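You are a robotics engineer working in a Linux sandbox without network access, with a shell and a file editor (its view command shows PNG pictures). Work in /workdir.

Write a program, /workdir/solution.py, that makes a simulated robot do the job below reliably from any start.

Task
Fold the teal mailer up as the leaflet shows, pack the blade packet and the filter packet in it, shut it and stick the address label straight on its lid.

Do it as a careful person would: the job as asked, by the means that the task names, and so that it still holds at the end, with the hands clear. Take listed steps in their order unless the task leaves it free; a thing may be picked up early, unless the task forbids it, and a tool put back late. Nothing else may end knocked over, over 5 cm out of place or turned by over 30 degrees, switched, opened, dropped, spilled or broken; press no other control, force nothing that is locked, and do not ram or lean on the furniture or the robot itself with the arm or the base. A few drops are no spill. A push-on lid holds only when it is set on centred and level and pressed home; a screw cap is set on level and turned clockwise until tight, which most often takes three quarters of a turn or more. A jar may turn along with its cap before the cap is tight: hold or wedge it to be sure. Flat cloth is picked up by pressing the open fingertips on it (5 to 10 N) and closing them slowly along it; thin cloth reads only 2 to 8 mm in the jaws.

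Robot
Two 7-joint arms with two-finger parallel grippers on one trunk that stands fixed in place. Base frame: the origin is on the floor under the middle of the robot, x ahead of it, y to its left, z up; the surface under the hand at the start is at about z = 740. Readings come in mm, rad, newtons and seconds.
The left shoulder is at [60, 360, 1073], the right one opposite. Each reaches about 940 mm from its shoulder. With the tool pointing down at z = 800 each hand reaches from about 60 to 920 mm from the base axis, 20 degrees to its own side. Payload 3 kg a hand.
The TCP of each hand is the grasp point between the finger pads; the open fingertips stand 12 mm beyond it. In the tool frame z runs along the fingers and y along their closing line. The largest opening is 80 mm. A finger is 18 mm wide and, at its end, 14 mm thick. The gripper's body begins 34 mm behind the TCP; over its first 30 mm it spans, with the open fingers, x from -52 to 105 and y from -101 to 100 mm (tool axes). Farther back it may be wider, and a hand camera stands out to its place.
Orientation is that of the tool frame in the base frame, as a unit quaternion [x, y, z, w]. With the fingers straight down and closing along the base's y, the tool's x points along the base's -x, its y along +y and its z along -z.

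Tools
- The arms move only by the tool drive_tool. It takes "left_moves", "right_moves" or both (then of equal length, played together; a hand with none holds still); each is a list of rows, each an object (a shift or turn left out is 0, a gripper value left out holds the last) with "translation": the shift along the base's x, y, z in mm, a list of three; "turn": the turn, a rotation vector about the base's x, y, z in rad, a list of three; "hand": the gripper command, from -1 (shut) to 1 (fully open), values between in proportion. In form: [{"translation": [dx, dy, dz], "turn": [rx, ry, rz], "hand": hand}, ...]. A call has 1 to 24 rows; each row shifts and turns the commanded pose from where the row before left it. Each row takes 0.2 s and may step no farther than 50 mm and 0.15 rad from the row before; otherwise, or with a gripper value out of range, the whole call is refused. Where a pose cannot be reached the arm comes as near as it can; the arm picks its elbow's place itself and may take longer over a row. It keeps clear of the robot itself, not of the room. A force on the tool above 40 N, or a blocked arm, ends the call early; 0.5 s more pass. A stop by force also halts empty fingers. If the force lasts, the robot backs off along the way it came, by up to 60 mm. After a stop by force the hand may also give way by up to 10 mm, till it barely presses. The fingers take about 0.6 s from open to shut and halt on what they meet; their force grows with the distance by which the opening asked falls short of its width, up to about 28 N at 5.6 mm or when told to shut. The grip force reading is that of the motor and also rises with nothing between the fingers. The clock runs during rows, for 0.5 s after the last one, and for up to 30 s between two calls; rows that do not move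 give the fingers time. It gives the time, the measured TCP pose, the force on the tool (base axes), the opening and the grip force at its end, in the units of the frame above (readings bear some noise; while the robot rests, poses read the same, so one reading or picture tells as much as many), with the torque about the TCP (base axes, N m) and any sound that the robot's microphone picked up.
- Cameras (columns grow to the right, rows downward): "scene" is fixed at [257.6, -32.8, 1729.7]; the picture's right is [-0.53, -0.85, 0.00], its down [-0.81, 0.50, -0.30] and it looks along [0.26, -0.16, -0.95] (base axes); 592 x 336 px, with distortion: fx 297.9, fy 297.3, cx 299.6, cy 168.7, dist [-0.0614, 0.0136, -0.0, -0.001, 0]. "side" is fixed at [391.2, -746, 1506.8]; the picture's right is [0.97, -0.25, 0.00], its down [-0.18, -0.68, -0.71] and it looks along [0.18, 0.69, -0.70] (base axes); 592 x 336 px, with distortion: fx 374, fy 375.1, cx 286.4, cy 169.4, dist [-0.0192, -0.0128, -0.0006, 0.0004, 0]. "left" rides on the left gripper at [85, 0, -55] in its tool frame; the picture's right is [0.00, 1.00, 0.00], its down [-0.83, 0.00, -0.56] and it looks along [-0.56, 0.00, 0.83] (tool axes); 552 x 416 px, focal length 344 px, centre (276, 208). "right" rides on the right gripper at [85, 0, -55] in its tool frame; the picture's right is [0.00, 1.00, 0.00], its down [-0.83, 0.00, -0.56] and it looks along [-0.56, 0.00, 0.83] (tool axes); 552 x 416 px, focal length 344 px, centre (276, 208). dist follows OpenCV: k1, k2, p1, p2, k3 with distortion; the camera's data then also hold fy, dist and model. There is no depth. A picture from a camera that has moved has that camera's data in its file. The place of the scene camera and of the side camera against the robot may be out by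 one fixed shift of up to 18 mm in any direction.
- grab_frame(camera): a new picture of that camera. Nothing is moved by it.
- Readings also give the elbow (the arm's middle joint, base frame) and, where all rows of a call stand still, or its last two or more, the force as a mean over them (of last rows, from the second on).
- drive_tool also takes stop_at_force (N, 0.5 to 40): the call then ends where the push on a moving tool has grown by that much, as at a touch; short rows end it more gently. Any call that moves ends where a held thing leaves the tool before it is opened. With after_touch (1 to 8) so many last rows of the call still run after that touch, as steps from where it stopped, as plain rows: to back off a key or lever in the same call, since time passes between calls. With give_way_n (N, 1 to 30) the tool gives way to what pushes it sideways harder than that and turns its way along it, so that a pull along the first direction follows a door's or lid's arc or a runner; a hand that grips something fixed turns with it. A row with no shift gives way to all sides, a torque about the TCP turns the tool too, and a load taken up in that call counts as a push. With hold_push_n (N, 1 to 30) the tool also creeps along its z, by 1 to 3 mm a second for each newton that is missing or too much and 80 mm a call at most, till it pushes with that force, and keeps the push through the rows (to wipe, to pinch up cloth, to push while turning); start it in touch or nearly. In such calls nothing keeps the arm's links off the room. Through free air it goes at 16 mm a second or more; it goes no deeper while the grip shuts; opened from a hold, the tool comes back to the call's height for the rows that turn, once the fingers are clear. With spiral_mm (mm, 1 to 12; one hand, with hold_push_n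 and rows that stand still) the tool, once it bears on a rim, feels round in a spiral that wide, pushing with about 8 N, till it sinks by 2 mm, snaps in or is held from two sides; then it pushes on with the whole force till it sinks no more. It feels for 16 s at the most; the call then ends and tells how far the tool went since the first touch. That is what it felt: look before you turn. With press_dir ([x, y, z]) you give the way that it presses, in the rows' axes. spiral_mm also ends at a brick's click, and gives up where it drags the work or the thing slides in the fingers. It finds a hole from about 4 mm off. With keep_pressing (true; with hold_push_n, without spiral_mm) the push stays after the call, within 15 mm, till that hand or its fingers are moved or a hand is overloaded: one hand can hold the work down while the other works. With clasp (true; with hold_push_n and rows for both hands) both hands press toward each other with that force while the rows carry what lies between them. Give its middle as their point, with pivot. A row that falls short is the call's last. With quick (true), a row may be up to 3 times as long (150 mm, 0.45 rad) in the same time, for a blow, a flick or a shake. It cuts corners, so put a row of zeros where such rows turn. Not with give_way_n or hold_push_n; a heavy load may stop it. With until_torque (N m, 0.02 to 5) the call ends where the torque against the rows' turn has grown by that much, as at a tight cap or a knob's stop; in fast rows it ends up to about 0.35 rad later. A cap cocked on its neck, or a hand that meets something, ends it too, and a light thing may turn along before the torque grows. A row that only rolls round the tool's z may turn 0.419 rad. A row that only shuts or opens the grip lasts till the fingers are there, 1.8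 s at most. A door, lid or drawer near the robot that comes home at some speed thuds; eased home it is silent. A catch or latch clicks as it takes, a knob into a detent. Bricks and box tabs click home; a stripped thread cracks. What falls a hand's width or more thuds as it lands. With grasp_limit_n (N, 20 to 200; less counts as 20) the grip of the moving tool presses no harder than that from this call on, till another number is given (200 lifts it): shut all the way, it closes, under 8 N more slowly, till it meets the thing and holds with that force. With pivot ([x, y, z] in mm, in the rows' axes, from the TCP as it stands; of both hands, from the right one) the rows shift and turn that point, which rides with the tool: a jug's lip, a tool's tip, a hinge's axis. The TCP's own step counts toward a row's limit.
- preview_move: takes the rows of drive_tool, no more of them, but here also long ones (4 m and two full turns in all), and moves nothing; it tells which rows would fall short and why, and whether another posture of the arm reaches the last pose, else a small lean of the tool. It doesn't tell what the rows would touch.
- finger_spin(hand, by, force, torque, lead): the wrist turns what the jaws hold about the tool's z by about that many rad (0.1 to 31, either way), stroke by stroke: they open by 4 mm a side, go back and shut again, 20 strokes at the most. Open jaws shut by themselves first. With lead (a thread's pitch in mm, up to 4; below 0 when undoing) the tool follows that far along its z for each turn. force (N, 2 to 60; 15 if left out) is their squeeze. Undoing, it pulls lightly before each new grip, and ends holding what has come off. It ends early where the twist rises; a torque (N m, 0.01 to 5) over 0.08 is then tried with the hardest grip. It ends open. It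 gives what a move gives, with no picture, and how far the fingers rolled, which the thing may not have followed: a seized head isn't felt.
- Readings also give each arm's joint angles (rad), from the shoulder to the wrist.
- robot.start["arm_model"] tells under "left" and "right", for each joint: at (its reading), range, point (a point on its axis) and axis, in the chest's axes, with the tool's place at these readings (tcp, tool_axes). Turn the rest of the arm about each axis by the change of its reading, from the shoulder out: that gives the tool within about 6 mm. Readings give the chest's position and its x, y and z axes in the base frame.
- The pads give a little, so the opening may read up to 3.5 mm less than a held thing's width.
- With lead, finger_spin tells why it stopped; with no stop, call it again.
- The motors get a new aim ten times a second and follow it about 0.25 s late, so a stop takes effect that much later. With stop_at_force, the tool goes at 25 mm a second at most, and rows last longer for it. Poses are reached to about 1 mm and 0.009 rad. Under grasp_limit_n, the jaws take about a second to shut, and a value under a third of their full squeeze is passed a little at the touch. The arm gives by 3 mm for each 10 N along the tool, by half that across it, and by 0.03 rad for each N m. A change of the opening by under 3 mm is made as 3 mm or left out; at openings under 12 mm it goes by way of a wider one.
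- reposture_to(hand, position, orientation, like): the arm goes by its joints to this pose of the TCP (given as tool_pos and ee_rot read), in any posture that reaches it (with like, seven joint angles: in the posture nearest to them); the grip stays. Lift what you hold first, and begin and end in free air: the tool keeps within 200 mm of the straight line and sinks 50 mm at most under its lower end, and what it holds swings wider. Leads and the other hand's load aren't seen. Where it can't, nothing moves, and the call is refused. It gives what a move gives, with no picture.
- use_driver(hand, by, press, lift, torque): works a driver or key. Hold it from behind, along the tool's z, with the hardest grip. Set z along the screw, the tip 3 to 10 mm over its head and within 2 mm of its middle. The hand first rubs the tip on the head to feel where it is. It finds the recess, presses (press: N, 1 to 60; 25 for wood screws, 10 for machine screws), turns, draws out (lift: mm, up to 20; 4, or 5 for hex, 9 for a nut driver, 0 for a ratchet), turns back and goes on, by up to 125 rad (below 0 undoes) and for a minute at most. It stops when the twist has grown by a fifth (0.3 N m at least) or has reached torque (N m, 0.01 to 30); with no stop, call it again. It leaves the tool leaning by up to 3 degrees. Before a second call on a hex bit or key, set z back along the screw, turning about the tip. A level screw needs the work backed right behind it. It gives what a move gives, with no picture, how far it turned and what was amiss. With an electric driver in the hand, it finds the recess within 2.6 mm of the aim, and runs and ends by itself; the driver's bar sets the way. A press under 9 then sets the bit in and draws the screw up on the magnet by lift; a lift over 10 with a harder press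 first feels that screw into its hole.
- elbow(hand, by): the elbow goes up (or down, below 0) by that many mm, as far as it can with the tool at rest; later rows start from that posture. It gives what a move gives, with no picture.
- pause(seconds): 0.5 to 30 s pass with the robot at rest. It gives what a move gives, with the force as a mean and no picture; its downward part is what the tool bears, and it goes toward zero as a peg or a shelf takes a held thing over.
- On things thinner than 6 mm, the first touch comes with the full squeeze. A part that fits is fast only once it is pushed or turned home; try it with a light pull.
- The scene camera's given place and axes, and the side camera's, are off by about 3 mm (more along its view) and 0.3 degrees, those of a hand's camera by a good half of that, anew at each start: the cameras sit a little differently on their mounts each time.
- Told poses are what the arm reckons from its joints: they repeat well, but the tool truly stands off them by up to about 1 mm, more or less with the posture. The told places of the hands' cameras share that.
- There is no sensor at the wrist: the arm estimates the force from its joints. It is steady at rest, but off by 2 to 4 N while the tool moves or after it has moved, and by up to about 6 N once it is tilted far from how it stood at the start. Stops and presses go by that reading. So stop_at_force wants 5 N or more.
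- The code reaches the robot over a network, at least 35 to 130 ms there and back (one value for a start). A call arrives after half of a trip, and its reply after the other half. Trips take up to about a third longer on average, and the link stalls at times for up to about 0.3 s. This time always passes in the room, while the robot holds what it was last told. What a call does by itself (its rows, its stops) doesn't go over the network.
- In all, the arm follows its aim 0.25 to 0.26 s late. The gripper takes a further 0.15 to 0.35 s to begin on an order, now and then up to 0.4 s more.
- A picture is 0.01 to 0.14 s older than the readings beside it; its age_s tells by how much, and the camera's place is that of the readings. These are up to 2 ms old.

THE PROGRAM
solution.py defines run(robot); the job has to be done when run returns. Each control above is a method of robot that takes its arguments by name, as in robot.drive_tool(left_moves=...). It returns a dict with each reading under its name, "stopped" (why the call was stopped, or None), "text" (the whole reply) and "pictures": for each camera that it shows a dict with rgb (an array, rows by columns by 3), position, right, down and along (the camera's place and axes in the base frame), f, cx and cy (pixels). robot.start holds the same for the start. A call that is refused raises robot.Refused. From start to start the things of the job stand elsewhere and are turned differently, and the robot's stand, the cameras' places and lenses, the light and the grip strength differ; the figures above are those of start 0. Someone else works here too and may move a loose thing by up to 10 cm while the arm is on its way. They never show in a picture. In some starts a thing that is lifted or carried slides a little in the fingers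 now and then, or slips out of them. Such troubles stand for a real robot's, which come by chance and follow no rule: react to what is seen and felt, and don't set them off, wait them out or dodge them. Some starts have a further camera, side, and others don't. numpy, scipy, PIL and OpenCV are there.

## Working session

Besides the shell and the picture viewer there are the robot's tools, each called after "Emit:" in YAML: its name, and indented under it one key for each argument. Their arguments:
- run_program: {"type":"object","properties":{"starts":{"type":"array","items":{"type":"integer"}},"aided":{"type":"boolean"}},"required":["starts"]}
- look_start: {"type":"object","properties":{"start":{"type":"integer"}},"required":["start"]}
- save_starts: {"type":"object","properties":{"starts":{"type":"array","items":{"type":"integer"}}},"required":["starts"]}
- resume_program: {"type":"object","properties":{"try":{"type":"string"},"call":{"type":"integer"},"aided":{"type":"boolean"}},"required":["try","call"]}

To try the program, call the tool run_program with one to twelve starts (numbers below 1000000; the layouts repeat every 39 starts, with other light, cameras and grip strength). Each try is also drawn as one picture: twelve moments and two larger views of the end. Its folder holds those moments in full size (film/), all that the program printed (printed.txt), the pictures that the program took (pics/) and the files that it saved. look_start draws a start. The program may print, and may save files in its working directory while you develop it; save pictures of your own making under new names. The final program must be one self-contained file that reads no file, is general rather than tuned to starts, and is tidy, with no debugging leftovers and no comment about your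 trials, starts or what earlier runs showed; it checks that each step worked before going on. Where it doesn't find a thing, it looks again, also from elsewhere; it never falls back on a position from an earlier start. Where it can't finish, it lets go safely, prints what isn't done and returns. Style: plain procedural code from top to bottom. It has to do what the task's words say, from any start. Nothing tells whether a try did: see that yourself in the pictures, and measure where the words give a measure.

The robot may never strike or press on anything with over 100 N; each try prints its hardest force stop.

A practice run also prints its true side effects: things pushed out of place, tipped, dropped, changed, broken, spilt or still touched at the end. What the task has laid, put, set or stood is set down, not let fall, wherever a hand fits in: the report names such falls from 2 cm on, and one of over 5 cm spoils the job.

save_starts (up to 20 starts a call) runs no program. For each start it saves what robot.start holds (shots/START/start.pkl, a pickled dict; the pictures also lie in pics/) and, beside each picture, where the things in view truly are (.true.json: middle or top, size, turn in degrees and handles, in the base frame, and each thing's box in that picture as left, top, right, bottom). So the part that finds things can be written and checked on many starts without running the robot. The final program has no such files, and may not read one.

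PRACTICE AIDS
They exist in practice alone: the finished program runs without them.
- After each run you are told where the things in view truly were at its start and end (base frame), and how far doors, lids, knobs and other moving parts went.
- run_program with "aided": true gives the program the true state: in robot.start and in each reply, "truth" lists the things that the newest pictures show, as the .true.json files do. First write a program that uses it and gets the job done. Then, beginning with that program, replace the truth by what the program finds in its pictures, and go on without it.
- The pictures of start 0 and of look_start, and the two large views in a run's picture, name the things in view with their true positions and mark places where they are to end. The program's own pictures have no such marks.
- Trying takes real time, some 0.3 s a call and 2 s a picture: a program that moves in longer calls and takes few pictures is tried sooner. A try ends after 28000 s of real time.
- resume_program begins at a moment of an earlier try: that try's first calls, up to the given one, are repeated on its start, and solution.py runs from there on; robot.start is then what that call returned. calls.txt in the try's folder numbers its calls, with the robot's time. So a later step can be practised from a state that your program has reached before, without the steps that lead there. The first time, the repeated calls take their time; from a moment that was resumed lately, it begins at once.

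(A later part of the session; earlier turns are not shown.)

```bash
cd /workdir; cat src/a_base.py; cat src/d_run.py
```

```text
"""Fold the teal mailer, pack the two packets in it, shut it and stick the address label on its lid.

Lengths are in mm and angles in degrees. The steps are written in a work frame that lies on the table under
the thing at hand. For the mailer, u runs along the middle of its base and v towards its lid; s is +1 or -1
for the side at +u or -u. A pose on the table is (x, y, yaw) in the robot's base frame.
"""
from functools import partial
from itertools import product

import cv2
import numpy as np
from scipy.spatial.distance import cdist
from scipy.spatial.transform import Rotation as Rot

TABLE = 740.0
RIGHT_SHOULDER = (60, -360)
STAND = 165.0  # x of the front of the robot's own stand, whose top is level with the table
HANDS = ('left', 'right')
OTHER = {'left': 'right', 'right': 'left'}
OUTWARD = {'left': 1, 'right': -1}
FINGERTIP = np.array([0.0, 0.0, 12.0])
CAMERA_PLACE = np.array([85.0, 0.0, -55.0])
CARD = 3.0
PACKETS = {'blade': (110, 34), 'filter': (62, 42)}

# Arm postures (joint angles, alike for both arms) that leave room for the other arm.
SURVEYING = [-0.3, 0.0, 0.5, 2.0, 1.0, 0.8, 1.2]
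LOOKING = [-0.6, 0.0, 0.9, 2.2, 0.1, 0.9, -1.3]
CAGING = [-0.4, 0.7, 0.7, 2.0, -0.6, 0.7, -0.8]
NUDGING = [0.2, 0.9, 0.3, 1.5, -0.9, 1.0, -0.6]
UNDER_EDGE = [1.0, 0.5, -0.2, 2.2, -1.7, 0.4, -0.6]
HOLDING_FAR = [0.2, 1.1, 0.4, 1.2, 0.0, 1.5, 0.5]
TURNING = [0.3, 0.2, 0.3, 2.3, 0.5, 0.5, 1.7]
TURNING_FAR = [1.9, 1.0, -1.4, 2.0, 1.1, 1.2, 1.6]
HOOKING = [-0.4, 0.3, 0.5, 2.3, 0.7, 0.6, 1.1]
PINCHING_TUCK = [-0.6, 0.5, 1.0, 2.4, -0.3, 0.4, -1.0]
LIFTING_TUCK = [-0.8, 0.7, 1.3, 2.4, -1.2, 0.3, 0.0]
HOLDING_BASE = [-0.6, 0.7, 1.1, 2.0, -0.8, 1.0, -2.3]
PINCHING_WALL = [-0.7, 0.6, 1.1, 2.1, -0.2, 0.7, -1.3]
PINCHING_EAR = [-0.7, 0.3, 0.9, 2.4, 0.0, 0.5, -1.2]
ROLLING = [-0.8, 1.0, 1.0, 2.2, -0.6, 0.4, -2.6]
BEHIND_LID = [-0.1, 0.7, 0.8, 2.3, -2.2, 0.8, 0.8]
OVER_FEEDER = [0.0, 0.3, 0.0, 2.0, 0.0, 0.9, 0.3]
PRESSING_LABEL = [0.3, 0.9, 0.3, 1.3, 0.1, 1.4, -2.6]
PEELING = [0.0, 0.4, 0.1, 2.3, -2.1, 0.6, 0.9]
PEELING_FROM_OUTSIDE = [-0.4, 0.4, 0.2, 2.3, 2.1, 0.6, -1.1]
LAYING_TURNED = [0.3, 0.4, 0.1, 2.3, -2.1, 0.6, -2.2]

S = {}


class Trouble(Exception):
    """A step did not go as planned."""


# ---------------------------------------------------------------- shapes

def vec(*values):
    return np.array(values, float)


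def unit(v):
    return np.asarray(v, float) / np.linalg.norm(v)


def about(axis, degrees):
    return Rot.from_rotvec(np.radians(degrees) * np.asarray(axis, float))


def about_u(degrees):
    return about((1, 0, 0), degrees)


def about_z(degrees):
    return about((0, 0, 1), degrees)


def wrap(degrees, period=360):
    return (degrees + period / 2) % period - period / 2


def rectangle(u0, u1, v0, v1):
    return [(u0, v0), (u1, v0), (u1, v1), (u0, v1)]


def placed(pose, points):
    return about_z(pose[2]).apply(np.c_[points, np.zeros(len(points))])[:, :2] + pose[:2]


def mailer_panels():
    """Each panel of the flat blank: its parent, a point of its crease, the crease's axis and its outline."""
    tuck = [(72, 216.6), (72, 247), (69.5, 257), (62.5, 264.8), (52, 267.7)]
    notch = [(10.5, -110.3), (7.4, -102.9), (0, -99.8), (-7.4, -102.9), (-10.5, -110.3)]
    panels = {
        'base': (None, None, None, rectangle(-88.2, 88.2, -54, 54)),
        'front': ('base', (0, -54), (-1, 0), [(-85.5, -110.3), (-85.5, -54), (85.5, -54), (85.5, -110.3)] + notch),
        'back': ('base', (0, 54), (1, 0), rectangle(-85.5, 85.5, 54, 112)),
        'lid': ('back', (0, 112), (1, 0), rectangle(-77.3, 77.3, 112, 216.6)),
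        'tuck': ('lid', (0, 216.6), (1, 0), tuck + [(-u, v) for u, v in tuck[::-1]])}
    ear = [(85, 56.5), (132, 57), (135, 60), (135, 93), (110, 107), (85, 108.7)]
    wing = [(77, 115), (87, 116.7), (100.3, 125.3), (113.7, 139), (126, 158.7), (126, 192), (77, 208.7)]
    for s in (1, -1):
        for name, parent, crease, outline in (
                ('front ear', 'front', 85, [(u, -v) for u, v in ear]),
                ('back ear', 'back', 85, ear),
                ('outer', 'base', 88.2, rectangle(88.2, 147, -54.5, 54.5)),
                ('top', ('outer', s), 146.3, rectangle(146.3, 153.1, -51, 51)),
                ('inner', ('top', s), 153.1, [(153.1, -51), (208.8, -47.5), (208.8, 47.5), (153.1, 51)]),
                ('wing', 'lid', 77, wing)):
            panels[name, s] = (parent, (s * crease, 0), (0, -s), [(s * u, v) for u, v in outline])
    return panels


PANELS = mailer_panels()
FOLDS = [name for name in PANELS if name != 'base']


def panel_frames(folds):
    """The rotation matrix and shift that take each panel's flat (u, v, 0) to its place under these folds."""
    frames = {}
    for name, (parent, crease, axis, _) in PANELS.items():
        if parent is None:
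            frames[name] = (np.eye(3), vec(0, 0, CARD / 2))
            continue
        R, t = frames[parent]
        fold = cv2.Rodrigues(np.radians(folds.get(name, 0)) * vec(*axis, 0))[0]
        point = vec(*crease, 0)
        frames[name] = (R @ fold, t + R @ (point - fold @ point))
    return frames


def on_panel(name, folds, spot, off=0):
    R, t = panel_frames(folds)[name]
    return t + R @ vec(*spot, off)


def finger_points(gap=0):
    """Points on the skin of the two fingers, from the middle of their tips, in tool axes."""
    points = []
    for back in np.arange(0, 37, 1.5):
        taper = max(0, back - 18)
        points += [(x * (9 + taper / 9), y * (14 + taper * 2 / 3 + gap / 2), -back)
                   for x in np.linspace(-1, 1, 7) for y in np.linspace(-1, 1, 9) if abs(x) == 1 or abs(y) == 1]
    return np.array(points)


def touching(name, folds, spot, R, gap=0):
    """Where the shut fingertips stand when they just touch a panel's outer face over this spot."""
    Rp, tp = panel_frames(folds)[name]
    skin = R.apply(finger_points()) @ Rp + vec(*spot, 0)
    outline = np.array(PANELS[name][3], np.float32)
    over = [cv2.pointPolygonTest(outline, (float(u), float(v)), False) >= 0 for u, v, _ in skin]
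    return tp + Rp @ vec(*spot, -(CARD / 2 + gap + skin[over, 2].max()))


# ---------------------------------------------------------------- work frame and tool poses

def use_frame(pose):
    S['origin'], S['axes'] = vec(pose[0], pose[1], TABLE), about_z(pose[2])


def to_base(p):
    return S['origin'] + S['axes'].apply(p)


def to_frame(p):
    return S['axes'].inv().apply(p - S['origin'])


def side(hand):
    """The sign of u on this hand's side."""
    return OUTWARD[hand] * (1 if S['axes'].apply([1, 0, 0])[1] > 0 else -1)


def pointing(along, camera):
    """The tool's orientation from the direction of its fingers and the rough direction of its camera."""
    z = unit(along)
    x = unit(camera - z * np.dot(camera, z))
    return Rot.from_matrix(np.c_[x, np.cross(z, x), z])


def tool(camera, lean=0, towards=0, s=1):
    """A tool that points down with its camera at one azimuth and leans towards another; s = -1 mirrors it."""
    if s < 0:
        camera, towards = 180 - camera, 180 - towards
    upright = pointing((0, 0, -1), about_z(camera).apply([1, 0, 0]))
    return about(about_z(towards).apply([0, 1, 0]), lean) * upright


def at(p, R, gap=None):
    """The waypoint that puts the fingertips at p of the work frame, with that opening."""
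    R = S['axes'] * R
    return to_base(p) - R.apply(FINGERTIP), R, gap


def tip(hand):
    p, R = S['aim'][hand]
    return to_frame(p + R.apply(FINGERTIP))


def attitude(hand):
    return S['axes'].inv() * S['aim'][hand][1]


def shifted(hand, step=(0, 0, 0), gap=None):
    return at(tip(hand) + step, attitude(hand), gap)


def swung(hand, pivot, turn):
    return at(vec(*pivot) + turn.apply(tip(hand) - pivot), turn * attitude(hand))


def raised(height):
    return vec(0, 0, height)


# ---------------------------------------------------------------- motion

def from_any(places, attempt):
    """Make an attempt from each of these places in turn, until one succeeds."""
    for place in places[:-1]:
        try:
            return attempt(place)
        except Trouble as trouble:
            print(f'Trying from elsewhere: {trouble}')
    return attempt(places[-1])


def tolerating(stop, step, *arguments, **options):
    """Do a step that may well end in this stop."""
    try:
        step(*arguments, **options)
    except Trouble as trouble:
        if stop not in str(trouble):
            raise


def call(control, **arguments):
    try:
        S['reply'] = getattr(S['robot'], control)(**arguments)
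    except S['robot'].Refused as refusal:
        raise Trouble(f'{control} was refused: {refusal}')
    S['clicks'] += S['reply']['text'].partition('heard:')[2].count('click')
    return S['reply']


def reading(hand, name):
    return np.array(S['reply'][f'{hand}_{name}'], float)


def take_aim(hands):
    """Let the next rows start from where the hands are."""
    for hand in hands:
        S['aim'][hand] = (reading(hand, 'tool_pos'), Rot.from_quat(reading(hand, 'ee_rot')))


def rows_for(ways, step, turn):
    """Cut the hands' waypoints into rows, so that the hands pass their waypoints together."""
    rows = {hand: [] for hand in ways}
    poses = {hand: S['aim'][hand] for hand in ways}
    for i in range(max(map(len, ways.values()))):
        legs = {}
        for hand, way in ways.items():
            (p0, R0), (p1, R1, gap) = poses[hand], way[min(i, len(way) - 1)]
            legs[hand], poses[hand] = (p1 - p0, (R1 * R0.inv()).as_rotvec(), gap), (p1, R1)
        n = int(max(max(np.linalg.norm(dp) / step, np.linalg.norm(dr) / turn) for dp, dr, _ in legs.values())) + 1
        for hand, (dp, dr, gap) in legs.items():
            row = {'translation': (dp / n).tolist(), 'turn': (dr / n).tolist()}
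            if gap is not None:
                row['hand'] = float(np.clip(gap / 40 - 1, -1, 1))
            rows[hand] += [row] * n
    return rows, poses


def move(ways, step=40, turn=0.13, rest=0, **options):
    """Move each hand of `ways` through its waypoint or list of waypoints, and rest for some rows."""
    ways = {hand: way if isinstance(way, list) else [way] for hand, way in ways.items()}
    rows, ends = rows_for(ways, step, turn)
    rows = {f'{hand}_moves': own + [{}] * rest for hand, own in rows.items()}
    for first in range(0, max(map(len, rows.values())), 24):
        reply = call('drive_tool', **{key: own[first:first + 24] for key, own in rows.items()}, **options)
        if reply['stopped'] or 'out of reach' in reply['text']:
            take_aim(HANDS)
            raise Trouble(reply['stopped'] or 'a pose was out of reach')
    S['aim'].update(ends)
    for hand in ways:
        if 'hold_push_n' in options:
            S['pressing'].add(hand)
            take_aim([hand])
        elif hand in S['pressing'] and np.linalg.norm(reading(hand, 'ft_force')) < 6:
            S['pressing'].discard(hand)
            take_aim([hand])


def move_pressing(ways, newtons, **options):
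    move(ways, hold_push_n=newtons, press_dir=[0, 0, -1], **options)


def press(hand, newtons, rows=4, keep=False):
    move_pressing({hand: shifted(hand)}, newtons, rest=rows - 1, keep_pressing=keep)


def lower_onto(hand, waypoint):
    """Go towards the waypoint until the hand, or what it holds, bears on something."""
    tolerating('as was asked', move, {hand: waypoint}, stop_at_force=9)


def holds_packet():
    return reading('left', 'finger_gap') > 8 and reading('left', 'finger_force') > 10


def grip(hand, gap, rows=3, **options):
    move({hand: shifted(hand, gap=gap)}, rest=rows, **options)


def dwell(seconds):
    call('pause', seconds=seconds)


def rise(hands, height=200):
    low = {hand: shifted(hand, raised(height - tip(hand)[2])) for hand in hands if tip(hand)[2] < height - 20}
    if low:
        move(low, step=48)


def repose(hand, waypoint, posture):
    """Take a hand to a waypoint in free air, or to a place near it, with its arm in the given posture."""
    def attempt(step):
        return call('reposture_to', hand=hand, position=(waypoint[0] + step).tolist(),
                    orientation=waypoint[1].as_quat().tolist(), like=posture)

    rise([hand])
    reply = from_any([(0, 0, 0), (20, 0, 0), (-20, 0, 0), (45, 0, 5), (0, 0, 35), (-45, 0, 5)], attempt)
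    take_aim([hand])
    if reply['stopped']:
        raise Trouble(reply['stopped'])


def arrive(hand, p, R, gap, posture, out=60):
    """Come to p from high up and a little outside it, with the arm in the given posture."""
    repose(hand, at(vec(p[0] + side(hand) * out, p[1], max(200, p[2])), R), posture)
    move({hand: at(p, R, gap)}, step=48)


def let_go(hand, gap=40):
    grip(hand, gap)
    move({hand: shifted(hand, attitude(hand).apply([0, 0, -80]))})


def pinch(hand, p, R, posture, gap=44, out=60):
    """Come along the fingers and shut them on a panel at p."""
    arrive(hand, p + R.apply([0, 0, -85]), R, gap, posture, out)
    move({hand: at(p, R)}, step=20)
    grip(hand, 0, 4)
    check_card(hand)


def check_card(hand):
    if not 0.8 < reading(hand, 'finger_gap') < 6:
        raise Trouble('the card is not between the fingers')


def hold_down(hand, spot, R, gap, newtons, posture):
    """Press the fingertips on flat card and keep them pressing."""
    p = vec(*spot, CARD - R.apply(finger_points(gap))[:, 2].min())
    arrive(hand, p + raised(90), R, gap, posture)
    move({hand: at(p + raised(22), R)}, step=25)
    move({hand: at(p + raised(2), R)}, step=4)
    press(hand, newtons, 6, keep=True)


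def withdraw():
    """Set down what is held, open the hands a little and take them up, clear of the work."""
    take_aim(HANDS)
    low = sorted((hand for hand in HANDS if tip(hand)[2] < 180), key=lambda hand: -tip(hand)[2])
    try:
        if holds_packet():
            lower_onto('left', shifted('left', raised(6 - tip('left')[2])))
        for hand in low:
            gap = reading(hand, 'finger_gap')
            if gap > 0.8:
                grip(hand, max(30, gap + 8))
        for hand in low:
            move({hand: shifted(hand, attitude(hand).apply([0, 0, -80]))}, step=20)
            rise([hand])
    except Trouble as trouble:
        print('While backing off:', trouble)

# ---------------------------------------------------------------- the job

def ensure(what, done, step, *arguments, before_retry=None):
    """Do a step until the pictures show it done; after trouble, back off and look before going on."""
    for attempt in range(6):
        if done():
            return
        if attempt and before_retry:
            before_retry()
        try:
            step(*arguments)
        except Trouble as trouble:
            print(f'Trouble with {what}: {trouble}')
            if S['label grip']:
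                rise(HANDS)
                continue
            withdraw()
            look()
            if step in (move_aside, pack):
                look_for_packet(*arguments)
    if not done():
        raise Trouble(f'gave up on {what}')


def make_room(names):
    for name in names:
        ensure(f'making room by the {name} packet', lambda: lies_handy(name), move_aside, name)
    look()


def check_lane():
    """Find the packets again, and take any that has come into the mailer's way out of it."""
    for name in PACKETS:
        look_for_packet(name)
    make_room([name for name in PACKETS if not out_of_lane(name)])


def choose_lane():
    """The y at which the blank and the hands beside it stay clear of the feeder."""
    edge = S['edge']
    return max(-60, feeder_reach(edge, edge + 500) + 252, feeder_reach(edge, edge + 190) + 295)


def fold_mailer():
    folds, see_to = S['folds'], partial(ensure, before_retry=check_lane)
    for panel in ('tuck', 'front') if wrap(S['pose']['mailer'][2]) > 0 else ('front', 'tuck'):
        see_to(f'folding the {panel}', lambda: folds[panel] > 78, fold_at_edge, panel)
    see_to('turning the mailer', lambda: wrap(S['pose']['mailer'][2]) > 0, bring_over_edge, 'tuck')
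    for hand in HANDS:
        see_to(f'folding the {hand} wing', lambda: folds['wing', side(hand)] > 78, fold_wing, hand)
    see_to('folding the back wall', lambda: folds['back'] > 58, fold_back_wall)
    for hand in HANDS:
        see_to(f'folding the {hand} ears', lambda: ears_in(hand), fold_ears, hand)
        see_to(f'locking the {hand} side wall', lambda: side_locked(hand) and S['latched'][hand], fold_side, hand)


def run(robot):
    S.update(robot=robot, reply=robot.start, aim={}, pressing=set(), clicks=0, pose={}, hoped={}, dabbed=False,
             folds=dict.fromkeys(FOLDS, 0.0), balance=dict.fromkeys(HANDS, np.ones(3, np.float32)))
    S['latched'], S['label grip'] = dict.fromkeys(HANDS, False), None
    take_aim(HANDS)
    use_frame((0, 0, 0))
    todo = ['folding the mailer', 'packing it', 'shutting it', 'labelling it']
    try:
        from_any([620, 550, 670], survey)
        S['lane'] = choose_lane()
        make_room(PACKETS)
        fold_mailer()
        todo.pop(0)
        for name in PACKETS:
            ensure(f'packing the {name} packet', lambda: packed(name), pack, name)
        todo.pop(0)
        ensure('shutting the lid', lambda: S['folds']['lid'] > 74, shut_lid)
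        todo.pop(0)
        ensure('laying the label on', lambda: label_on_lid() is not None, lay_label)
        ensure('pressing the label down', lambda: S['dabbed'], dab_label)
        print('The mailer is folded, packed, shut and labelled.')
    except Trouble as trouble:
        withdraw()
        print(f'Stopped ({trouble}). Not done: {", ".join(todo)}.')
```

```bash
cd /workdir; cat tools/L; tools/L 071_start208 270 400 220; cat runs/071_start208/printed.txt | cut -c1-200 | tail -30; sed -n 380,388p src/c_steps.py
```

```text
#!/bin/bash
awk -v a=$2 -v b=$3 '$1>=a && $1<=b' /workdir/runs/$1/log.txt | sed 's/ q[-0-9.,]*//g' | cut -c1-${4:-190}
270 587s fold_side/let_go:347 | r(-126 57 104) F(-0 1 -1) g39.6 | box(-2 -1) y90 z1 t0 | fr=89 ba=88 fe+=90 be+=90 o+=90 t+=89 i+=90 w+=91 w-=93 
271 588s views_from_both_sides/rise:323 | l(82 -12 201) F(-0 -1 -0) g24.0 | r(-126 56 200) F(0 1 -0) g39.6 | box(-2 -1) y90 z1 t0 | fr=89 li=-76 tu=103 fe+=90 be+=90 o+=90 t+=89 i+=90 w+=91 w-=93 
272 590s from_any/attempt:329 | l(240 45 310) F(-1 -0 -1) g24.0 | box(-2 -1) y89 z1 t0 | fr=89 ba=88 li=-76 tu=103 w+=91 fe-=-26 w-=93 
273 593s from_any/attempt:329 | r(-240 44 310) F(1 1 1) g39.6 | box(-2 -1) y89 z1 t0 | tu=103 be+=90 o+=90 t+=89 i+=90 w+=91 fe-=-26 w-=93 
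274 595s attempt/views_from_both_sides:798 | l(240 46 310) F(-2 0 -2) g80.0 | r(-240 44 310) F(1 1 1) g79.6 | box(-2 -1) y89 z1 t0 | tu=103 be+=90 o+=90 t+=89 i+=90 w+=91 fe-=-26 w-=93 
277 602s from_any/attempt:329 | l(149 -55 200) F(0 1 -0) g80.0 | box(-1 2) y89 z1 t0 | fr=89 ba=88 li=-76 tu=103 fe+=90 be+=90 o+=90 t+=89 i+=90 w+=91 
278 603s pinch/arrive:342 | l(90 -56 112) F(-0 -0 -0) g44.0 | box(-1 2) y89 z1 t0 | fr=89 ba=88 li=-76 tu=103 fe+=90 be+=90 o+=90 t+=89 i+=90 w+=91 fe-=-26 
279 604s pinch_front/pinch:353 | l(51 -54 35) F(-0 -1 0) g44.0 | box(-1 2) y89 z1 t0 | fr=89 ba=88 li=-76 fe+=90 be+=90 o+=90 t+=89 i+=90 w+=91 fe-=-26 
280 607s pinch/grip:313 | l(52 -55 35) F(0 -0 -0) g2.8 | box(-1 -0) y89 z2 t0 | fr=89 ba=89 li=-76 fe+=90 be+=90 o+=90 t+=89 i+=90 w+=91 fe-=-26 
281 608s fold_ears/press:300 | l(52 -55 35) F(-0 1 11) g2.8 | box(-1 -0) y89 z2 t0 | fr=89 ba=89 li=-76 fe+=90 be+=90 o+=90 t+=89 i+=90 w+=91 fe-=-26 
282 609s from_any/attempt:329 | l(52 -55 35) F(-1 1 10) g2.8 | r(-174 56 200) F(0 1 2) g79.6 | box(-1 -0) y89 z2 t0 | fr=89 ba=89 li=-76 fe+=90 be+=90 o+=90 t+=89 i+=90 w+=91 fe-=-26 w-=93 
283 611s fold_back_ear/arrive:342 | l(52 -55 35) F(-1 1 9) g2.8 | r(-114 55 119) F(0 1 1) g55.6 | box(-1 -1) y90 z2 t0 | fr=89 ba=89 li=-76 fe+=90 be+=90 o+=90 t+=89 i+=90 w-=93 
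284 612s fold_ears/fold_back_ear:1277 | l(52 -55 35) F(-1 1 9) g2.8 | r(-114 56 38) F(0 1 -0) g55.6 | box(-1 -1) y90 z2 t0 | fr=89 fe+=90 be+=90 o+=90 t+=89 i+=90 w-=93 
285 615s fold_ears/fold_back_ear:1278 | l(51 -55 35) F(-1 1 9) g2.8 | r(-114 57 38) F(0 -1 1) g2.4 | box(-1 0) y89 z1 t0 | fr=89 fe+=90 be+=89 o+=90 t+=89 i+=90 w-=93 
286 620s fold_ears/fold_back_ear:1281 | l(52 -55 35) F(1 1 10) g2.8 | r(-72 32 40) F(-3 2 2) g2.4 | box(-1 -1) y89 z2 t0 | fr=89 ba=87 fe+=90 be+=89 o+=90 t+=89 i+=90 be-=121 w-=93 
287 622s fold_ears/fold_back_ear:1281 | l(52 -55 35) F(0 1 10) g2.8 | r(-65 36 40) F(-1 0 2) g2.4 | box(-0 -1) y89 z1 t0 | fr=89 ba=87 li=-79 fe+=90 be+=89 o+=90 t+=89 i+=90 be-=136 w-=93 
288 626s fold_back_ear/dwell:317 | l(52 -55 35) F(0 0 9) g2.8 | box(-0 -1) y89 z2 t0 | fr=89 ba=87 li=-79 fe+=90 be+=89 o+=90 t+=89 i+=90 be-=136 w-=93 
289 629s fold_ears/fold_back_ear:1283 | l(52 -56 35) F(0 -0 9) g2.8 | r(-90 28 40) F(2 1 2) g2.4 | box(-0 -1) y89 z1 t0 | fr=89 ba=86 fe+=90 be+=89 o+=90 t+=89 i+=90 be-=80 w-=93 
290 631s fold_back_ear/grip:313 | l(52 -56 35) F(-0 -0 9) g2.8 | r(-90 28 40) F(1 2 2) g24.4 | box(-1 -1) y89 z1 t0 | fr=89 ba=87 fe+=90 be+=89 o+=90 t+=89 i+=90 be-=78 w-=93 
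291 632s fold_ears/fold_back_ear:1286 | l(52 -56 35) F(1 -0 11) g2.8 | r(-91 28 110) F(1 1 1) g24.4 | box(-1 -1) y89 z2 t0 | fr=89 ba=87 fe+=90 be+=89 o+=90 t+=89 i+=90 fe-=-26 be-=78 w-=93 
292 633s fold_ears/fold_front_ear:1295 | l(52 -55 35) F(1 0 9) g2.8 | r(-98 -96 114) F(-0 2 0) g0.0 | box(-1 -1) y90 z2 t0 | fr=90 ba=87 fe+=90 be+=89 o+=90 t+=89 i+=90 fe-=-26 be-=78 
293 635s fold_ears/fold_front_ear:1296 | l(52 -55 35) F(1 0 10) g2.8 | r(-98 -97 34) F(2 1 2) g0.0 | box(-1 -1) y90 z2 t0 | fr=90 ba=87 fe+=90 be+=89 o+=90 t+=89 i+=90 fe-=-26 be-=78 
294 639s fold_ears/fold_front_ear:1298 | l(52 -56 35) F(-0 0 9) g2.8 | r(-60 -23 35) F(1 2 1) g0.0 | box(-1 -1) y90 z2 t0 | fr=90 ba=88 fe+=90 be+=89 o+=90 t+=89 i+=90 fe-=150 be-=78 
295 642s fold_front_ear/dwell:317 | l(52 -56 35) F(-0 0 10) g2.8 | box(-1 -2) y90 z2 t0 | fr=90 ba=88 fe+=90 be+=89 o+=90 t+=89 i+=90 fe-=150 be-=78 
296 645s fold_ears/fold_front_ear:1300 | l(52 -56 35) F(1 0 10) g2.8 | r(-121 -29 105) F(0 3 -0) g0.0 | box(-1 -2) y90 z2 t0 | fr=90 ba=88 fe+=90 be+=89 o+=90 t+=89 i+=90 fe-=86 be-=78 
297 647s let_go/grip:313 | l(52 -54 30) F(0 0 0) g40.0 | box(-1 -2) y89 z1 t0 | fr=90 ba=88 fe+=90 be+=89 o+=90 t+=89 i+=90 fe-=86 be-=78 
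298 648s fold_ears/let_go:347 | l(87 -55 101) F(-1 -1 -2) g40.0 | box(-1 -2) y89 z1 t0 | fr=90 fe+=90 be+=89 o+=90 t+=89 i+=90 fe-=86 be-=78 
299 649s views_from_both_sides/rise:323 | l(87 -55 200) F(-1 -1 -1) g40.0 | r(-121 -28 199) F(0 1 1) g0.0 | box(-1 -2) y90 z1 t0 | fr=90 fe+=90 be+=89 o+=90 t+=89 i+=90 w+=91 fe-=86 be-=78 w-=93 
300 651s from_any/attempt:329 | l(240 47 310) F(-0 2 -1) g40.0 | box(-1 -2) y90 z1 t0 | fr=90 ba=88 li=-79 tu=103 t+=89 fe-=86 be-=78 w-=93 
301 653s from_any/attempt:329 | r(-240 43 310) F(0 2 0) g0.0 | box(-1 -2) y90 z1 t0 | fe+=90 be+=89 o+=90 t+=89 i+=90 w+=91 fe-=86 be-=78 w-=93 
302 655s attempt/views_from_both_sides:798 | l(240 47 310) F(-1 0 -1) g80.0 | r(-240 43 310) F(0 2 1) g80.0 | box(-1 -2) y90 z1 t0 | fe+=90 be+=89 o+=90 t+=89 i+=90 w+=91 fe-=86 be-=78 w-=93 
305 663s from_any/attempt:329 | l(149 -55 200) F(-1 -0 -1) g80.0 | box(-2 1) y89 z1 t0 | fr=90 ba=88 li=-79 tu=103 fe+=90 be+=89 o+=90 t+=89 i+=90 w+=91 
306 664s pinch/arrive:342 | l(90 -56 112) F(-1 1 0) g44.0 | box(-2 0) y90 z1 t0 | fr=90 ba=88 li=-79 fe+=90 be+=89 o+=90 t+=89 i+=90 w+=91 fe-=86 be-=78 
307 666s pinch_front/pinch:353 | l(52 -54 35) F(-1 -0 -0) g44.0 | box(-2 0) y90 z1 t0 | fr=90 ba=88 li=-79 fe+=90 be+=89 o+=90 t+=89 i+=90 w+=91 fe-=86 be-=78 
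308 668s pinch/grip:313 | l(52 -54 36) F(-2 -1 2) g2.8 | box(-2 -1) y90 z2 t0 | fr=90 ba=88 li=-79 fe+=90 be+=89 o+=90 t+=89 i+=90 w+=91 fe-=86 be-=78 
309 669s fold_side/press:300 | l(52 -55 36) F(-1 1 12) g2.8 | box(-2 -1) y90 z2 t0 | fr=90 ba=88 li=-79 fe+=90 be+=89 o+=90 t+=89 i+=90 w+=90 fe-=86 be-=78 
310 672s from_any/attempt:329 | l(52 -55 36) F(-1 1 9) g2.8 | r(-250 -8 200) F(1 1 -1) g80.0 | box(-2 -1) y90 z2 t0 | fr=90 ba=88 li=-79 fe+=90 be+=89 o+=90 t+=89 i+=90 w+=90 fe-=86 be-=78 
311 674s fold_side/raise_flap:1338 | l(52 -55 36) F(-2 -0 10) g2.8 | r(-235 -8 116) F(0 2 1) g0.0 | box(-2 -1) y90 z2 t0 | fr=90 ba=88 fe+=90 be+=89 o+=90 t+=89 i+=90 w+=90 fe-=86 
312 676s fold_side/raise_flap:1341 | l(66 -55 46) F(-4 -0 9) g2.8 | r(-232 -8 57) F(1 2 1) g0.0 | box(13 -1) y90 z31 t20 | fr=90 ba=88 fe+=90 be+=89 o+=90 t+=89 i+=90 fe-=86 
313 677s fold_side/raise_flap:1342 | l(67 -55 46) F(-3 0 9) g2.8 | r(-184 -8 57) F(0 2 -2) g0.0 | box(13 -1) y90 z31 t20 | fr=90 ba=88 fe+=90 be+=89 o+=90 t+=89 i+=90 fe-=86 
314 679s fold_side/raise_flap:1343 | l(53 -55 36) F(1 2 12) g2.8 | box(-1 -2) y90 z2 t0 | fr=90 fe+=90 be+=89 o+=90 t+=89 i+=90 fe-=86 be-=79 o-=31 t-=9 i-=8 
315 680s raise_flap/press:300 | l(53 -56 36) F(1 1 9) g2.8 | box(-1 -2) y90 z2 t0 | fr=90 fe+=90 be+=89 o+=90 t+=89 i+=90 fe-=86 be-=79 o-=31 t-=9 i-=8 
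316 683s fold_side/raise_flap:1345 | l(53 -56 36) F(1 1 9) g2.8 | r(-102 -9 105) F(-0 0 0) g0.0 | box(-1 -2) y90 z2 t0 | fr=89 fe+=90 be+=89 o+=90 t+=89 i+=90 fe-=89 be-=89 o-=86 t-=6 i-=5 
317 686s fold_side/roll_flap:1356 | l(53 -56 36) F(0 0 8) g2.8 | r(-77 -9 69) F(-1 1 2) g41.6 | box(-1 -2) y90 z1 t0 | fr=89 fe+=90 be+=89 o+=90 t+=89 i+=90 fe-=90 be-=90 o-=90 t-=70 i-=12 
318 688s fold_side/roll_flap:1357 | l(53 -55 36) F(-1 -2 7) g2.8 | r(-82 -9 30) F(3 2 6) g26.0 | box(-2 -2) y90 z1 t0 | fr=90 fe+=90 be+=89 o+=90 t+=89 i+=90 fe-=90 be-=90 o-=90 t-=99 i-=56 
319 690s fold_side/press_tabs:1362 | l(53 -55 36) F(-1 -1 8) g2.8 | r(-81 -8 22) F(3 2 4) g26.4 | box(-2 -2) y90 z1 t0 | fr=90 fe+=90 be+=89 o+=90 t+=89 i+=90 fe-=90 be-=90 o-=90 t-=99 i-=60 
320 691s press_tabs/tolerating:232 | l(52 -55 36) F(-1 -2 7) g2.8 | r(-82 -8 22) F(1 3 5) g20.8 | box(-2 -2) y90 z1 t0 | fr=90 fe+=90 be+=89 o+=90 t+=89 i+=90 fe-=89 be-=89 o-=89 t-=91 i-=72 
321 692s press_tabs/tolerating:232 | l(52 -55 36) F(-2 -1 8) g2.8 | r(-84 -8 22) F(1 2 5) g15.2 | box(-2 -1) y90 z1 t0 | fr=90 fe+=90 be+=89 o+=90 t+=89 i+=90 fe-=90 be-=90 o-=90 t-=74 i-=97 
322 695s press_tabs/tolerating:232 | l(53 -55 36) F(1 -0 8) g2.8 | r(-84 -9 21) F(-2 1 1) g14.0 | box(-1 -2) y90 z2 t0 | fr=90 fe+=90 be+=89 o+=90 t+=89 i+=90 fe-=90 be-=89 o-=89 t-=72 i-=102 
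323 697s tolerating/press:300 | l(53 -55 36) F(1 -0 8) g2.8 | r(-84 -10 17) F(-3 2 9) g14.4 | box(-1 -2) y90 z1 t0 | fr=90 fe+=90 be+=89 o+=90 t+=89 i+=90 fe-=90 be-=90 o-=90 t-=72 i-=102 
324 698s tolerating/grip:313 | l(53 -55 36) F(1 -0 8) g2.8 | r(-85 -10 17) F(-5 2 11) g13.2 | box(-1 -2) y90 z1 t0 | fr=90 fe+=90 be+=89 o+=90 t+=89 i+=90 fe-=90 be-=89 o-=90 t-=71 i-=104 
325 700s tolerating/press:300 | l(53 -55 36) F(1 -1 8) g2.8 | r(-85 -10 17) F(-5 6 19) g12.8 | box(-1 -2) y90 z1 t0 | fr=90 fe+=90 be+=89 o+=90 t+=89 i+=90 fe-=90 be-=90 o-=90 t-=71 i-=104 
326 702s tolerating/grip:313 | l(53 -55 36) F(1 -1 7) g2.8 | r(-84 -10 17) F(-5 5 18) g14.0 | box(-1 -2) y90 z1 t0 | fr=90 fe+=90 be+=89 o+=90 t+=89 i+=90 fe-=90 be-=90 o-=90 t-=70 i-=105 
327 703s tolerating/press:300 | l(53 -55 36) F(1 -1 7) g2.8 | r(-84 -10 17) F(-6 6 21) g14.4 | box(-1 -2) y90 z1 t0 | fr=90 fe+=90 be+=89 o+=90 t+=89 i+=90 fe-=90 be-=90 o-=90 t-=70 i-=105 
328 705s tolerating/grip:313 | l(53 -55 36) F(1 -1 7) g2.8 | r(-85 -10 17) F(-7 6 20) g12.8 | box(-1 -2) y90 z1 t0 | fr=90 fe+=90 be+=89 o+=90 t+=89 i+=90 fe-=90 be-=90 o-=90 t-=71 i-=104 
329 706s tolerating/press:300 | l(53 -55 36) F(1 -0 8) g2.8 | r(-85 -10 17) F(-6 6 22) g12.8 | box(-1 -2) y90 z1 t0 | fr=90 fe+=90 be+=89 o+=90 t+=89 i+=90 fe-=90 be-=90 o-=90 t-=71 i-=104 
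330 708s tolerating/grip:313 | l(53 -55 36) F(1 -0 7) g2.8 | r(-84 -10 17) F(-4 6 22) g15.6 | box(-1 -2) y90 z1 t0 | fr=90 fe+=90 be+=89 o+=90 t+=89 i+=90 fe-=90 be-=90 o-=90 t-=70 i-=105 
331 709s tolerating/press:300 | l(53 -55 36) F(0 -0 8) g2.8 | r(-84 -10 17) F(-4 6 27) g15.6 | box(-1 -2) y90 z1 t0 | fr=90 fe+=90 be+=89 o+=90 t+=89 i+=90 fe-=90 be-=90 o-=90 t-=70 i-=105 
332 711s tolerating/grip:313 | l(53 -55 36) F(1 -0 8) g2.8 | r(-85 -10 17) F(-7 7 28) g12.4 | box(-1 -2) y90 z1 t0 | fr=90 fe+=90 be+=89 o+=90 t+=89 i+=90 fe-=90 be-=90 o-=90 t-=71 i-=104 
333 712s tolerating/press:300 | l(53 -55 36) F(1 -0 7) g2.8 | r(-85 -10 17) F(-7 6 26) g12.4 | box(-1 -2) y90 z1 t0 | fr=90 fe+=90 be+=89 o+=90 t+=89 i+=90 fe-=90 be-=90 o-=90 t-=70 i-=105 
334 714s tolerating/grip:313 | l(53 -55 36) F(1 -0 8) g2.8 | r(-84 -10 17) F(-6 6 27) g13.2 | box(-1 -2) y90 z1 t0 | fr=90 fe+=90 be+=89 o+=90 t+=89 i+=90 fe-=90 be-=90 o-=90 t-=70 i-=105 
335 715s tolerating/press:300 | l(53 -55 36) F(1 -0 8) g2.8 | r(-84 -10 17) F(-6 7 29) g13.2 | box(-1 -2) y90 z1 t0 | fr=90 fe+=90 be+=89 o+=90 t+=89 i+=90 fe-=90 be-=90 o-=90 t-=70 i-=105 
336 716s fold_side/press_tabs:1371 | l(53 -56 36) F(1 -1 7) g2.8 | r(-84 -11 17) F(-4 3 20) g24.4 | box(-1 -2) y90 z1 t0 | fr=90 fe+=90 be+=89 o+=90 t+=89 i+=90 fe-=90 be-=90 o-=90 t-=70 i-=106 
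337 717s fold_side/press_tabs:1372 | l(52 -55 36) F(-1 -1 7) g2.8 | r(-84 -9 88) F(1 1 1) g24.4 | box(-2 -2) y90 z2 t0 | fr=90 fe+=90 be+=89 o+=90 t+=89 i+=90 fe-=86 be-=85 o-=52 t-=55 i-=60 
338 720s let_go/grip:313 | l(53 -55 32) F(-1 -1 0) g40.0 | box(-2 -2) y90 z1 t0 | fr=90 fe+=90 be+=89 o+=90 t+=89 i+=90 fe-=86 be-=85 o-=52 t-=55 i-=60 
339 721s fold_side/let_go:347 | l(87 -55 104) F(-0 -0 -0) g40.0 | box(-2 -2) y90 z1 t0 | fr=90 fe+=90 o+=90 t+=89 i+=90 fe-=86 be-=85 o-=52 t-=55 i-=60 w-=93 
340 722s views_from_both_sides/rise:323 | l(87 -55 200) F(-0 1 -1) g40.0 | r(-84 -10 200) F(1 0 1) g24.4 | box(-2 -2) y90 z1 t0 | fe+=90 be+=89 o+=90 t+=89 i+=90 fe-=86 be-=85 o-=52 t-=55 i-=60 w-=93 
341 725s from_any/attempt:329 | l(240 47 310) F(-1 -0 -0) g40.0 | box(-2 -2) y90 z1 t0 | fr=90 ba=88 li=-79 tu=102 t+=89 fe-=86 be-=85 o-=52 t-=55 i-=60 w-=93 
342 727s from_any/attempt:329 | r(-240 42 310) F(1 2 1) g24.4 | box(-2 -2) y90 z1 t0 | be+=89 o+=90 t+=89 i+=90 w+=90 fe-=86 be-=85 o-=52 t-=55 i-=60 w-=93 
343 729s attempt/views_from_both_sides:798 | l(240 47 310) F(-1 -0 -1) g80.0 | r(-240 42 310) F(1 1 1) g80.0 | box(-2 -2) y90 z1 t0 | be+=89 o+=90 t+=89 i+=90 w+=90 fe-=86 be-=85 o-=52 t-=55 i-=60 w-=93 
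346 735s from_any/attempt:329 | l(240 45 310) F(-1 -0 -1) g80.0 | box(-2 1) y90 z1 t0 | be+=89 o+=90 t+=89 i+=90 w+=90 fe-=86 be-=85 o-=52 t-=55 i-=60 w-=93 
347 736s from_any/attempt:329 | r(-240 44 310) F(1 1 1) g80.0 | box(-2 1) y90 z1 t0 | be+=89 o+=90 t+=89 i+=90 w+=90 fe-=86 be-=85 o-=52 t-=55 i-=60 w-=93 
348 738s attempt/views_from_both_sides:798 | l(240 45 310) F(-1 -1 -1) g80.0 | r(-240 44 310) F(1 1 1) g80.0 | box(-2 1) y90 z1 t0 | be+=89 o+=90 t+=89 i+=90 w+=90 fe-=86 be-=85 o-=52 t-=55 i-=60 w-=93 
351 741s from_any/attempt:329 | l(150 -55 200) F(-1 1 0) g80.0 | box(-2 1) y90 z1 t0 | fr=90 ba=88 li=-79 tu=102 fe+=90 be+=89 o+=90 t+=89 i+=90 w+=90 
352 742s pinch/arrive:342 | l(89 -55 112) F(-0 -0 0) g44.0 | box(-2 1) y90 z1 t0 | fr=90 ba=88 li=-79 fe+=90 be+=89 o+=90 t+=89 i+=90 w+=90 fe-=86 i-=60 
353 743s pinch_front/pinch:353 | l(51 -55 36) F(-1 -0 -0) g44.0 | box(-2 1) y90 z1 t0 | fr=90 ba=88 fe+=90 be+=89 o+=90 t+=89 i+=90 w+=90 fe-=86 be-=85 i-=60 
354 745s pinch/grip:313 | l(51 -55 36) F(-2 0 -0) g2.8 | box(-2 -1) y90 z2 t0 | fr=90 ba=88 fe+=90 be+=89 o+=90 t+=89 i+=90 w+=90 fe-=86 be-=85 i-=60 
355 747s fold_side/press:300 | l(51 -55 36) F(-1 2 10) g2.8 | box(-2 -2) y91 z2 t0 | fr=90 ba=88 fe+=90 be+=89 o+=90 t+=89 i+=90 w+=90 fe-=86 be-=85 i-=60 
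356 750s from_any/attempt:329 | l(51 -55 36) F(-2 1 10) g2.8 | r(-251 -9 201) F(1 2 -1) g80.0 | box(-2 -2) y91 z2 t0 | fr=90 ba=88 fe+=90 be+=89 o+=90 t+=89 i+=90 w+=90 fe-=86 be-=85 i-=60 
357 751s fold_side/raise_flap:1338 | l(51 -55 36) F(-1 1 11) g2.8 | r(-235 -8 116) F(0 1 0) g0.0 | box(-2 -2) y91 z2 t0 | fr=90 ba=88 fe+=90 be+=89 o+=90 t+=89 i+=90 w+=90 fe-=86 t-=55 i-=60 
358 753s fold_side/raise_flap:1341 | l(65 -55 46) F(-2 1 11) g2.8 | r(-233 -8 56) F(-1 2 -0) g0.0 | box(16 -1) y90 z31 t19 | fr=90 ba=88 fe+=90 be+=89 o+=90 t+=89 i+=90 fe-=86 o-=51 t-=55 i-=60 
359 755s fold_side/raise_flap:1342 | l(65 -55 46) F(-2 1 11) g2.8 | r(-183 -8 57) F(0 1 -1) g0.0 | box(16 -1) y90 z31 t19 | fr=90 ba=88 fe+=90 be+=89 o+=90 t+=89 i+=90 fe-=86 be-=85 o-=51 t-=55 
360 756s fold_side/raise_flap:1343 | l(51 -56 36) F(2 0 9) g2.8 | box(-2 -2) y90 z2 t0 | fr=90 fe+=90 be+=89 o+=90 t+=89 i+=90 fe-=86 be-=85 o-=51 t-=55 i-=60 
361 758s raise_flap/press:300 | l(51 -56 36) F(2 -1 8) g2.8 | box(-2 -2) y90 z1 t0 | fr=90 fe+=90 be+=89 o+=90 t+=89 i+=90 fe-=86 be-=85 o-=51 t-=55 i-=60 
362 761s fold_side/raise_flap:1345 | l(51 -56 36) F(2 -1 8) g2.8 | r(-102 -8 104) F(1 0 2) g0.0 | box(-2 -2) y90 z1 t0 | fr=90 fe+=90 be+=89 o+=90 t+=89 i+=90 fe-=86 be-=85 o-=51 t-=55 i-=60 
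363 763s fold_side/roll_flap:1356 | l(51 -56 36) F(1 -1 7) g2.8 | r(-77 -8 68) F(0 1 2) g42.0 | box(-2 -2) y90 z2 t0 | fr=90 fe+=90 be+=89 o+=90 t+=89 i+=90 fe-=86 be-=85 o-=51 t-=55 i-=60 
364 765s fold_side/roll_flap:1357 | l(51 -56 36) F(1 -1 3) g2.8 | r(-79 -9 58) F(-0 1 7) g34.4 | box(-2 -3) y90 z1 t0 | fr=90 fe+=90 be+=89 o+=90 t+=89 i+=90 fe-=86 be-=84 o-=49 t-=66 i-=53 stopped in row 7 (right hand):
365 768s withdraw/grip:313 | l(51 -56 36) F(0 -0 3) g2.8 | r(-79 -8 58) F(1 1 2) g42.4 | box(-2 -3) y90 z1 t0 | fr=90 fe+=90 be+=89 o+=90 t+=89 i+=90 fe-=86 be-=84 o-=47 t-=63 i-=57 
366 769s withdraw/grip:313 | l(51 -56 35) F(-0 -1 -0) g30.0 | box(-2 -3) y90 z1 t0 | fr=90 fe+=90 be+=89 o+=90 t+=89 i+=90 fe-=86 be-=84 o-=47 t-=62 i-=57 
367 771s fold_mailer/withdraw:384 | r(-77 -8 137) F(1 1 1) g42.4 | box(-2 -3) y90 z1 t0 | fr=90 ba=88 fe+=90 be+=89 o+=90 t+=89 i+=90 fe-=86 be-=84 t-=55 i-=57 
368 772s withdraw/rise:323 | r(-77 -8 199) F(1 2 1) g42.4 | box(-2 -3) y90 z1 t0 | fr=90 ba=88 fe+=90 be+=89 o+=90 t+=89 i+=90 w+=90 fe-=86 i-=57 w-=93 
369 773s fold_mailer/withdraw:384 | l(86 -56 106) F(-1 -0 0) g30.0 | box(-2 -3) y90 z1 t0 | fr=90 ba=88 fe+=90 be+=89 o+=90 t+=89 i+=90 w+=90 t-=55 i-=57 w-=93 
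370 774s withdraw/rise:323 | l(86 -56 200) F(-1 -1 -2) g30.0 | box(-2 -3) y90 z1 t0 | li=-79 fe+=90 o+=90 t+=89 i+=90 fe-=86 be-=84 o-=47 t-=55 i-=57 w-=93 
371 776s from_any/attempt:329 | l(240 45 310) F(-1 -1 -1) g30.0 | box(-2 -3) y90 z1 t0 | fr=90 ba=88 li=-79 tu=102 t+=89 fe-=86 be-=84 o-=47 t-=55 i-=57 w-=93 
372 779s from_any/attempt:329 | r(-240 44 310) F(1 1 2) g42.4 | box(-2 -3) y90 z1 t0 | be+=89 o+=90 t+=89 i+=90 w+=90 fe-=86 be-=84 o-=47 t-=55 i-=57 w-=93 
373 780s attempt/views_from_both_sides:798 | l(240 45 310) F(0 -1 -0) g80.0 | r(-240 44 310) F(1 1 2) g80.0 | box(-2 -3) y90 z1 t0 | be+=89 o+=90 t+=89 i+=90 w+=90 fe-=86 be-=84 o-=47 t-=55 i-=57 w-=93 
376 786s from_any/attempt:329 | l(240 44 310) F(1 0 -1) g80.0 | box(-1 0) y90 z1 t0 | be+=89 o+=90 t+=89 i+=90 w+=90 fe-=86 be-=84 o-=47 t-=55 i-=57 w-=93 
377 787s from_any/attempt:329 | r(-240 46 310) F(2 1 1) g80.0 | box(-1 0) y90 z1 t0 | be+=89 o+=90 t+=89 i+=90 w+=90 fe-=86 be-=84 o-=47 t-=55 i-=57 w-=93 
378 788s attempt/views_from_both_sides:798 | l(240 44 310) F(0 0 -1) g80.0 | r(-240 46 310) F(2 1 1) g80.0 | box(-1 0) y90 z1 t0 | be+=89 o+=90 t+=89 i+=90 w+=90 fe-=86 be-=84 o-=47 t-=55 i-=57 w-=93 
381 792s from_any/attempt:329 | l(142 -56 200) F(-1 0 -1) g80.0 | box(-1 0) y90 z1 t0 | fr=90 ba=88 li=-79 tu=102 fe+=90 be+=89 o+=90 t+=89 i+=90 w+=90 
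382 793s pinch/arrive:342 | l(83 -55 112) F(0 -0 0) g44.0 | box(-1 0) y90 z1 t0 | fr=90 ba=88 li=-79 fe+=90 be+=89 o+=90 t+=89 i+=90 w+=90 fe-=86 i-=57 
383 794s pinch_front/pinch:353 | l(45 -55 36) F(-1 0 -0) g44.0 | box(-1 0) y90 z1 t0 | fr=90 ba=88 fe+=90 be+=89 o+=90 t+=89 i+=90 w+=90 fe-=86 be-=84 i-=57 
384 796s pinch/grip:313 | l(45 -55 36) F(-1 0 -0) g2.8 | box(-1 -1) y90 z2 t0 | fr=90 ba=88 fe+=90 be+=89 o+=90 t+=89 i+=90 w+=90 fe-=86 be-=84 i-=57 
385 798s bring/carry:1103 | l(46 -40 49) F(-3 0 -1) g2.8 | box(0 14) y90 z15 t1 | fr=90 ba=88 fe+=90 be+=89 o+=90 t+=89 i+=90 w+=90 fe-=86 be-=84 i-=57 
386 799s bring/carry:1105 | l(45 -54 36) F(-1 -1 -1) g2.8 | box(-1 -1) y90 z2 t1 | fr=90 ba=88 fe+=90 be+=89 o+=90 t+=89 i+=90 w+=90 fe-=86 be-=84 i-=57 
387 801s let_go/grip:313 | l(45 -54 36) F(-1 -1 -0) g40.0 | box(-1 -0) y90 z1 t0 | fr=90 ba=88 fe+=90 be+=89 o+=90 t+=89 i+=90 w+=90 fe-=86 be-=84 i-=57 
388 802s bring/let_go:347 | l(79 -54 108) F(-0 -1 -2) g40.0 | box(-1 -0) y90 z1 t0 | fr=90 ba=88 li=-79 fe+=90 be+=89 o+=90 t+=89 i+=90 w+=90 fe-=86 i-=57 
389 803s views_from_both_sides/rise:323 | l(80 -55 200) F(0 -1 -2) g40.0 | box(-1 -0) y90 z1 t0 | fr=90 ba=88 li=-79 tu=102 fe+=90 be+=89 o+=90 t+=89 i+=90 w+=90 i-=57 
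390 805s from_any/attempt:329 | l(240 46 311) F(-1 -1 -0) g40.0 | box(-1 -0) y90 z1 t0 | be+=89 o+=90 t+=89 i+=90 w+=90 fe-=86 be-=84 o-=47 t-=55 i-=57 w-=92 
391 806s from_any/attempt:329 | r(-240 44 310) F(0 1 1) g80.0 | box(-1 -0) y90 z1 t0 | be+=89 o+=90 t+=89 i+=90 w+=90 fe-=86 be-=84 o-=47 t-=55 i-=57 w-=92 
392 808s attempt/views_from_both_sides:798 | l(240 45 310) F(-0 -1 -0) g80.0 | r(-240 44 310) F(0 1 1) g80.0 | box(-1 -0) y90 z1 t0 | be+=89 o+=90 t+=89 i+=90 w+=90 fe-=86 be-=84 o-=47 t-=55 i-=57 w-=92 
395 812s from_any/attempt:329 | l(149 -55 200) F(1 1 0) g80.0 | box(-1 1) y90 z1 t0 | fr=90 ba=88 li=-79 tu=102 fe+=90 be+=89 o+=90 t+=89 i+=90 w+=90 
396 813s pinch/arrive:342 | l(90 -56 112) F(-1 1 1) g44.0 | box(-1 1) y90 z1 t0 | fr=90 ba=88 li=-79 fe+=90 be+=89 o+=90 t+=89 i+=90 w+=90 fe-=86 i-=57 
397 814s pinch_front/pinch:353 | l(51 -55 35) F(-0 -1 1) g44.0 | box(-1 0) y90 z1 t0 | fr=90 ba=88 fe+=90 be+=89 o+=90 t+=89 i+=90 w+=90 fe-=86 be-=84 i-=57 
398 816s pinch/grip:313 | l(51 -55 35) F(-0 -1 1) g2.8 | box(-1 -1) y90 z2 t0 | fr=90 ba=88 fe+=90 be+=89 o+=90 t+=89 i+=90 w+=90 fe-=86 be-=84 i-=57 
399 818s fold_side/press:300 | l(51 -55 35) F(-0 -0 12) g2.8 | box(-1 -2) y90 z2 t0 | fr=90 ba=88 fe+=90 be+=89 o+=90 t+=89 i+=90 w+=90 fe-=86 be-=84 i-=57 
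400 821s from_any/attempt:329 | l(51 -55 35) F(-0 -0 10) g2.8 | r(-251 -8 201) F(1 2 -1) g80.0 | box(-1 -2) y90 z2 t0 | fr=90 ba=88 fe+=90 be+=89 o+=90 t+=89 i+=90 w+=90 fe-=86 be-=84 i-=57 
11 17s edge 466 [592. -21. -69.] e(1 1 -0) mount [-0.2 -1.9] [ 0.7 -2.1]
   ! 364 fold_side/roll_flap:1357 stopped in row 7 (right hand): the force on the tool passed  
Trouble with locking the right side wall: stopped in row 7 (right hand): F 52 N
   ! 408 fold_side/roll_flap:1357 stopped in row 8 (right hand): the force on the tool passed  
Trouble with locking the right side wall: stopped in row 8 (right hand): F 46 N
   ! 438 fold_side/roll_flap:1357 stopped in row 8 (right hand): the force on the tool passed  
Trouble with locking the right side wall: stopped in row 8 (right hand): F 48 N
   ! 468 fold_side/roll_flap:1357 stopped in row 7 (right hand): the force on the tool passed  
Trouble with locking the right side wall: stopped in row 7 (right hand): F 45 N
   ! 498 fold_side/roll_flap:1357 stopped in row 8 (right hand): the force on the tool passed  
Trouble with locking the right side wall: stopped in row 8 (right hand): F 48 N
Stopped (gave up on locking the right side wall). Not done: folding the mailer, packing it, shutting it, labelling it.
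    if first:
        pinch_back_upright(holder)
    else:
        pinch_front(holder, 52)
    press(holder, 8 if first else 10, keep=True)
    S['hoped'] = {(name, s): 90 for name in ('outer', 'top', 'inner')} | {'back': 89}
    if side_locked(hand):
        arrive(hand, vec(s * 84, -8, 100), tool(-90, s=s), 40, ROLLING)
        move({hand: [astride_wall(hand, 84, 50, 40), astride_wall(hand, 82, 28, 26)]}, step=8)
```

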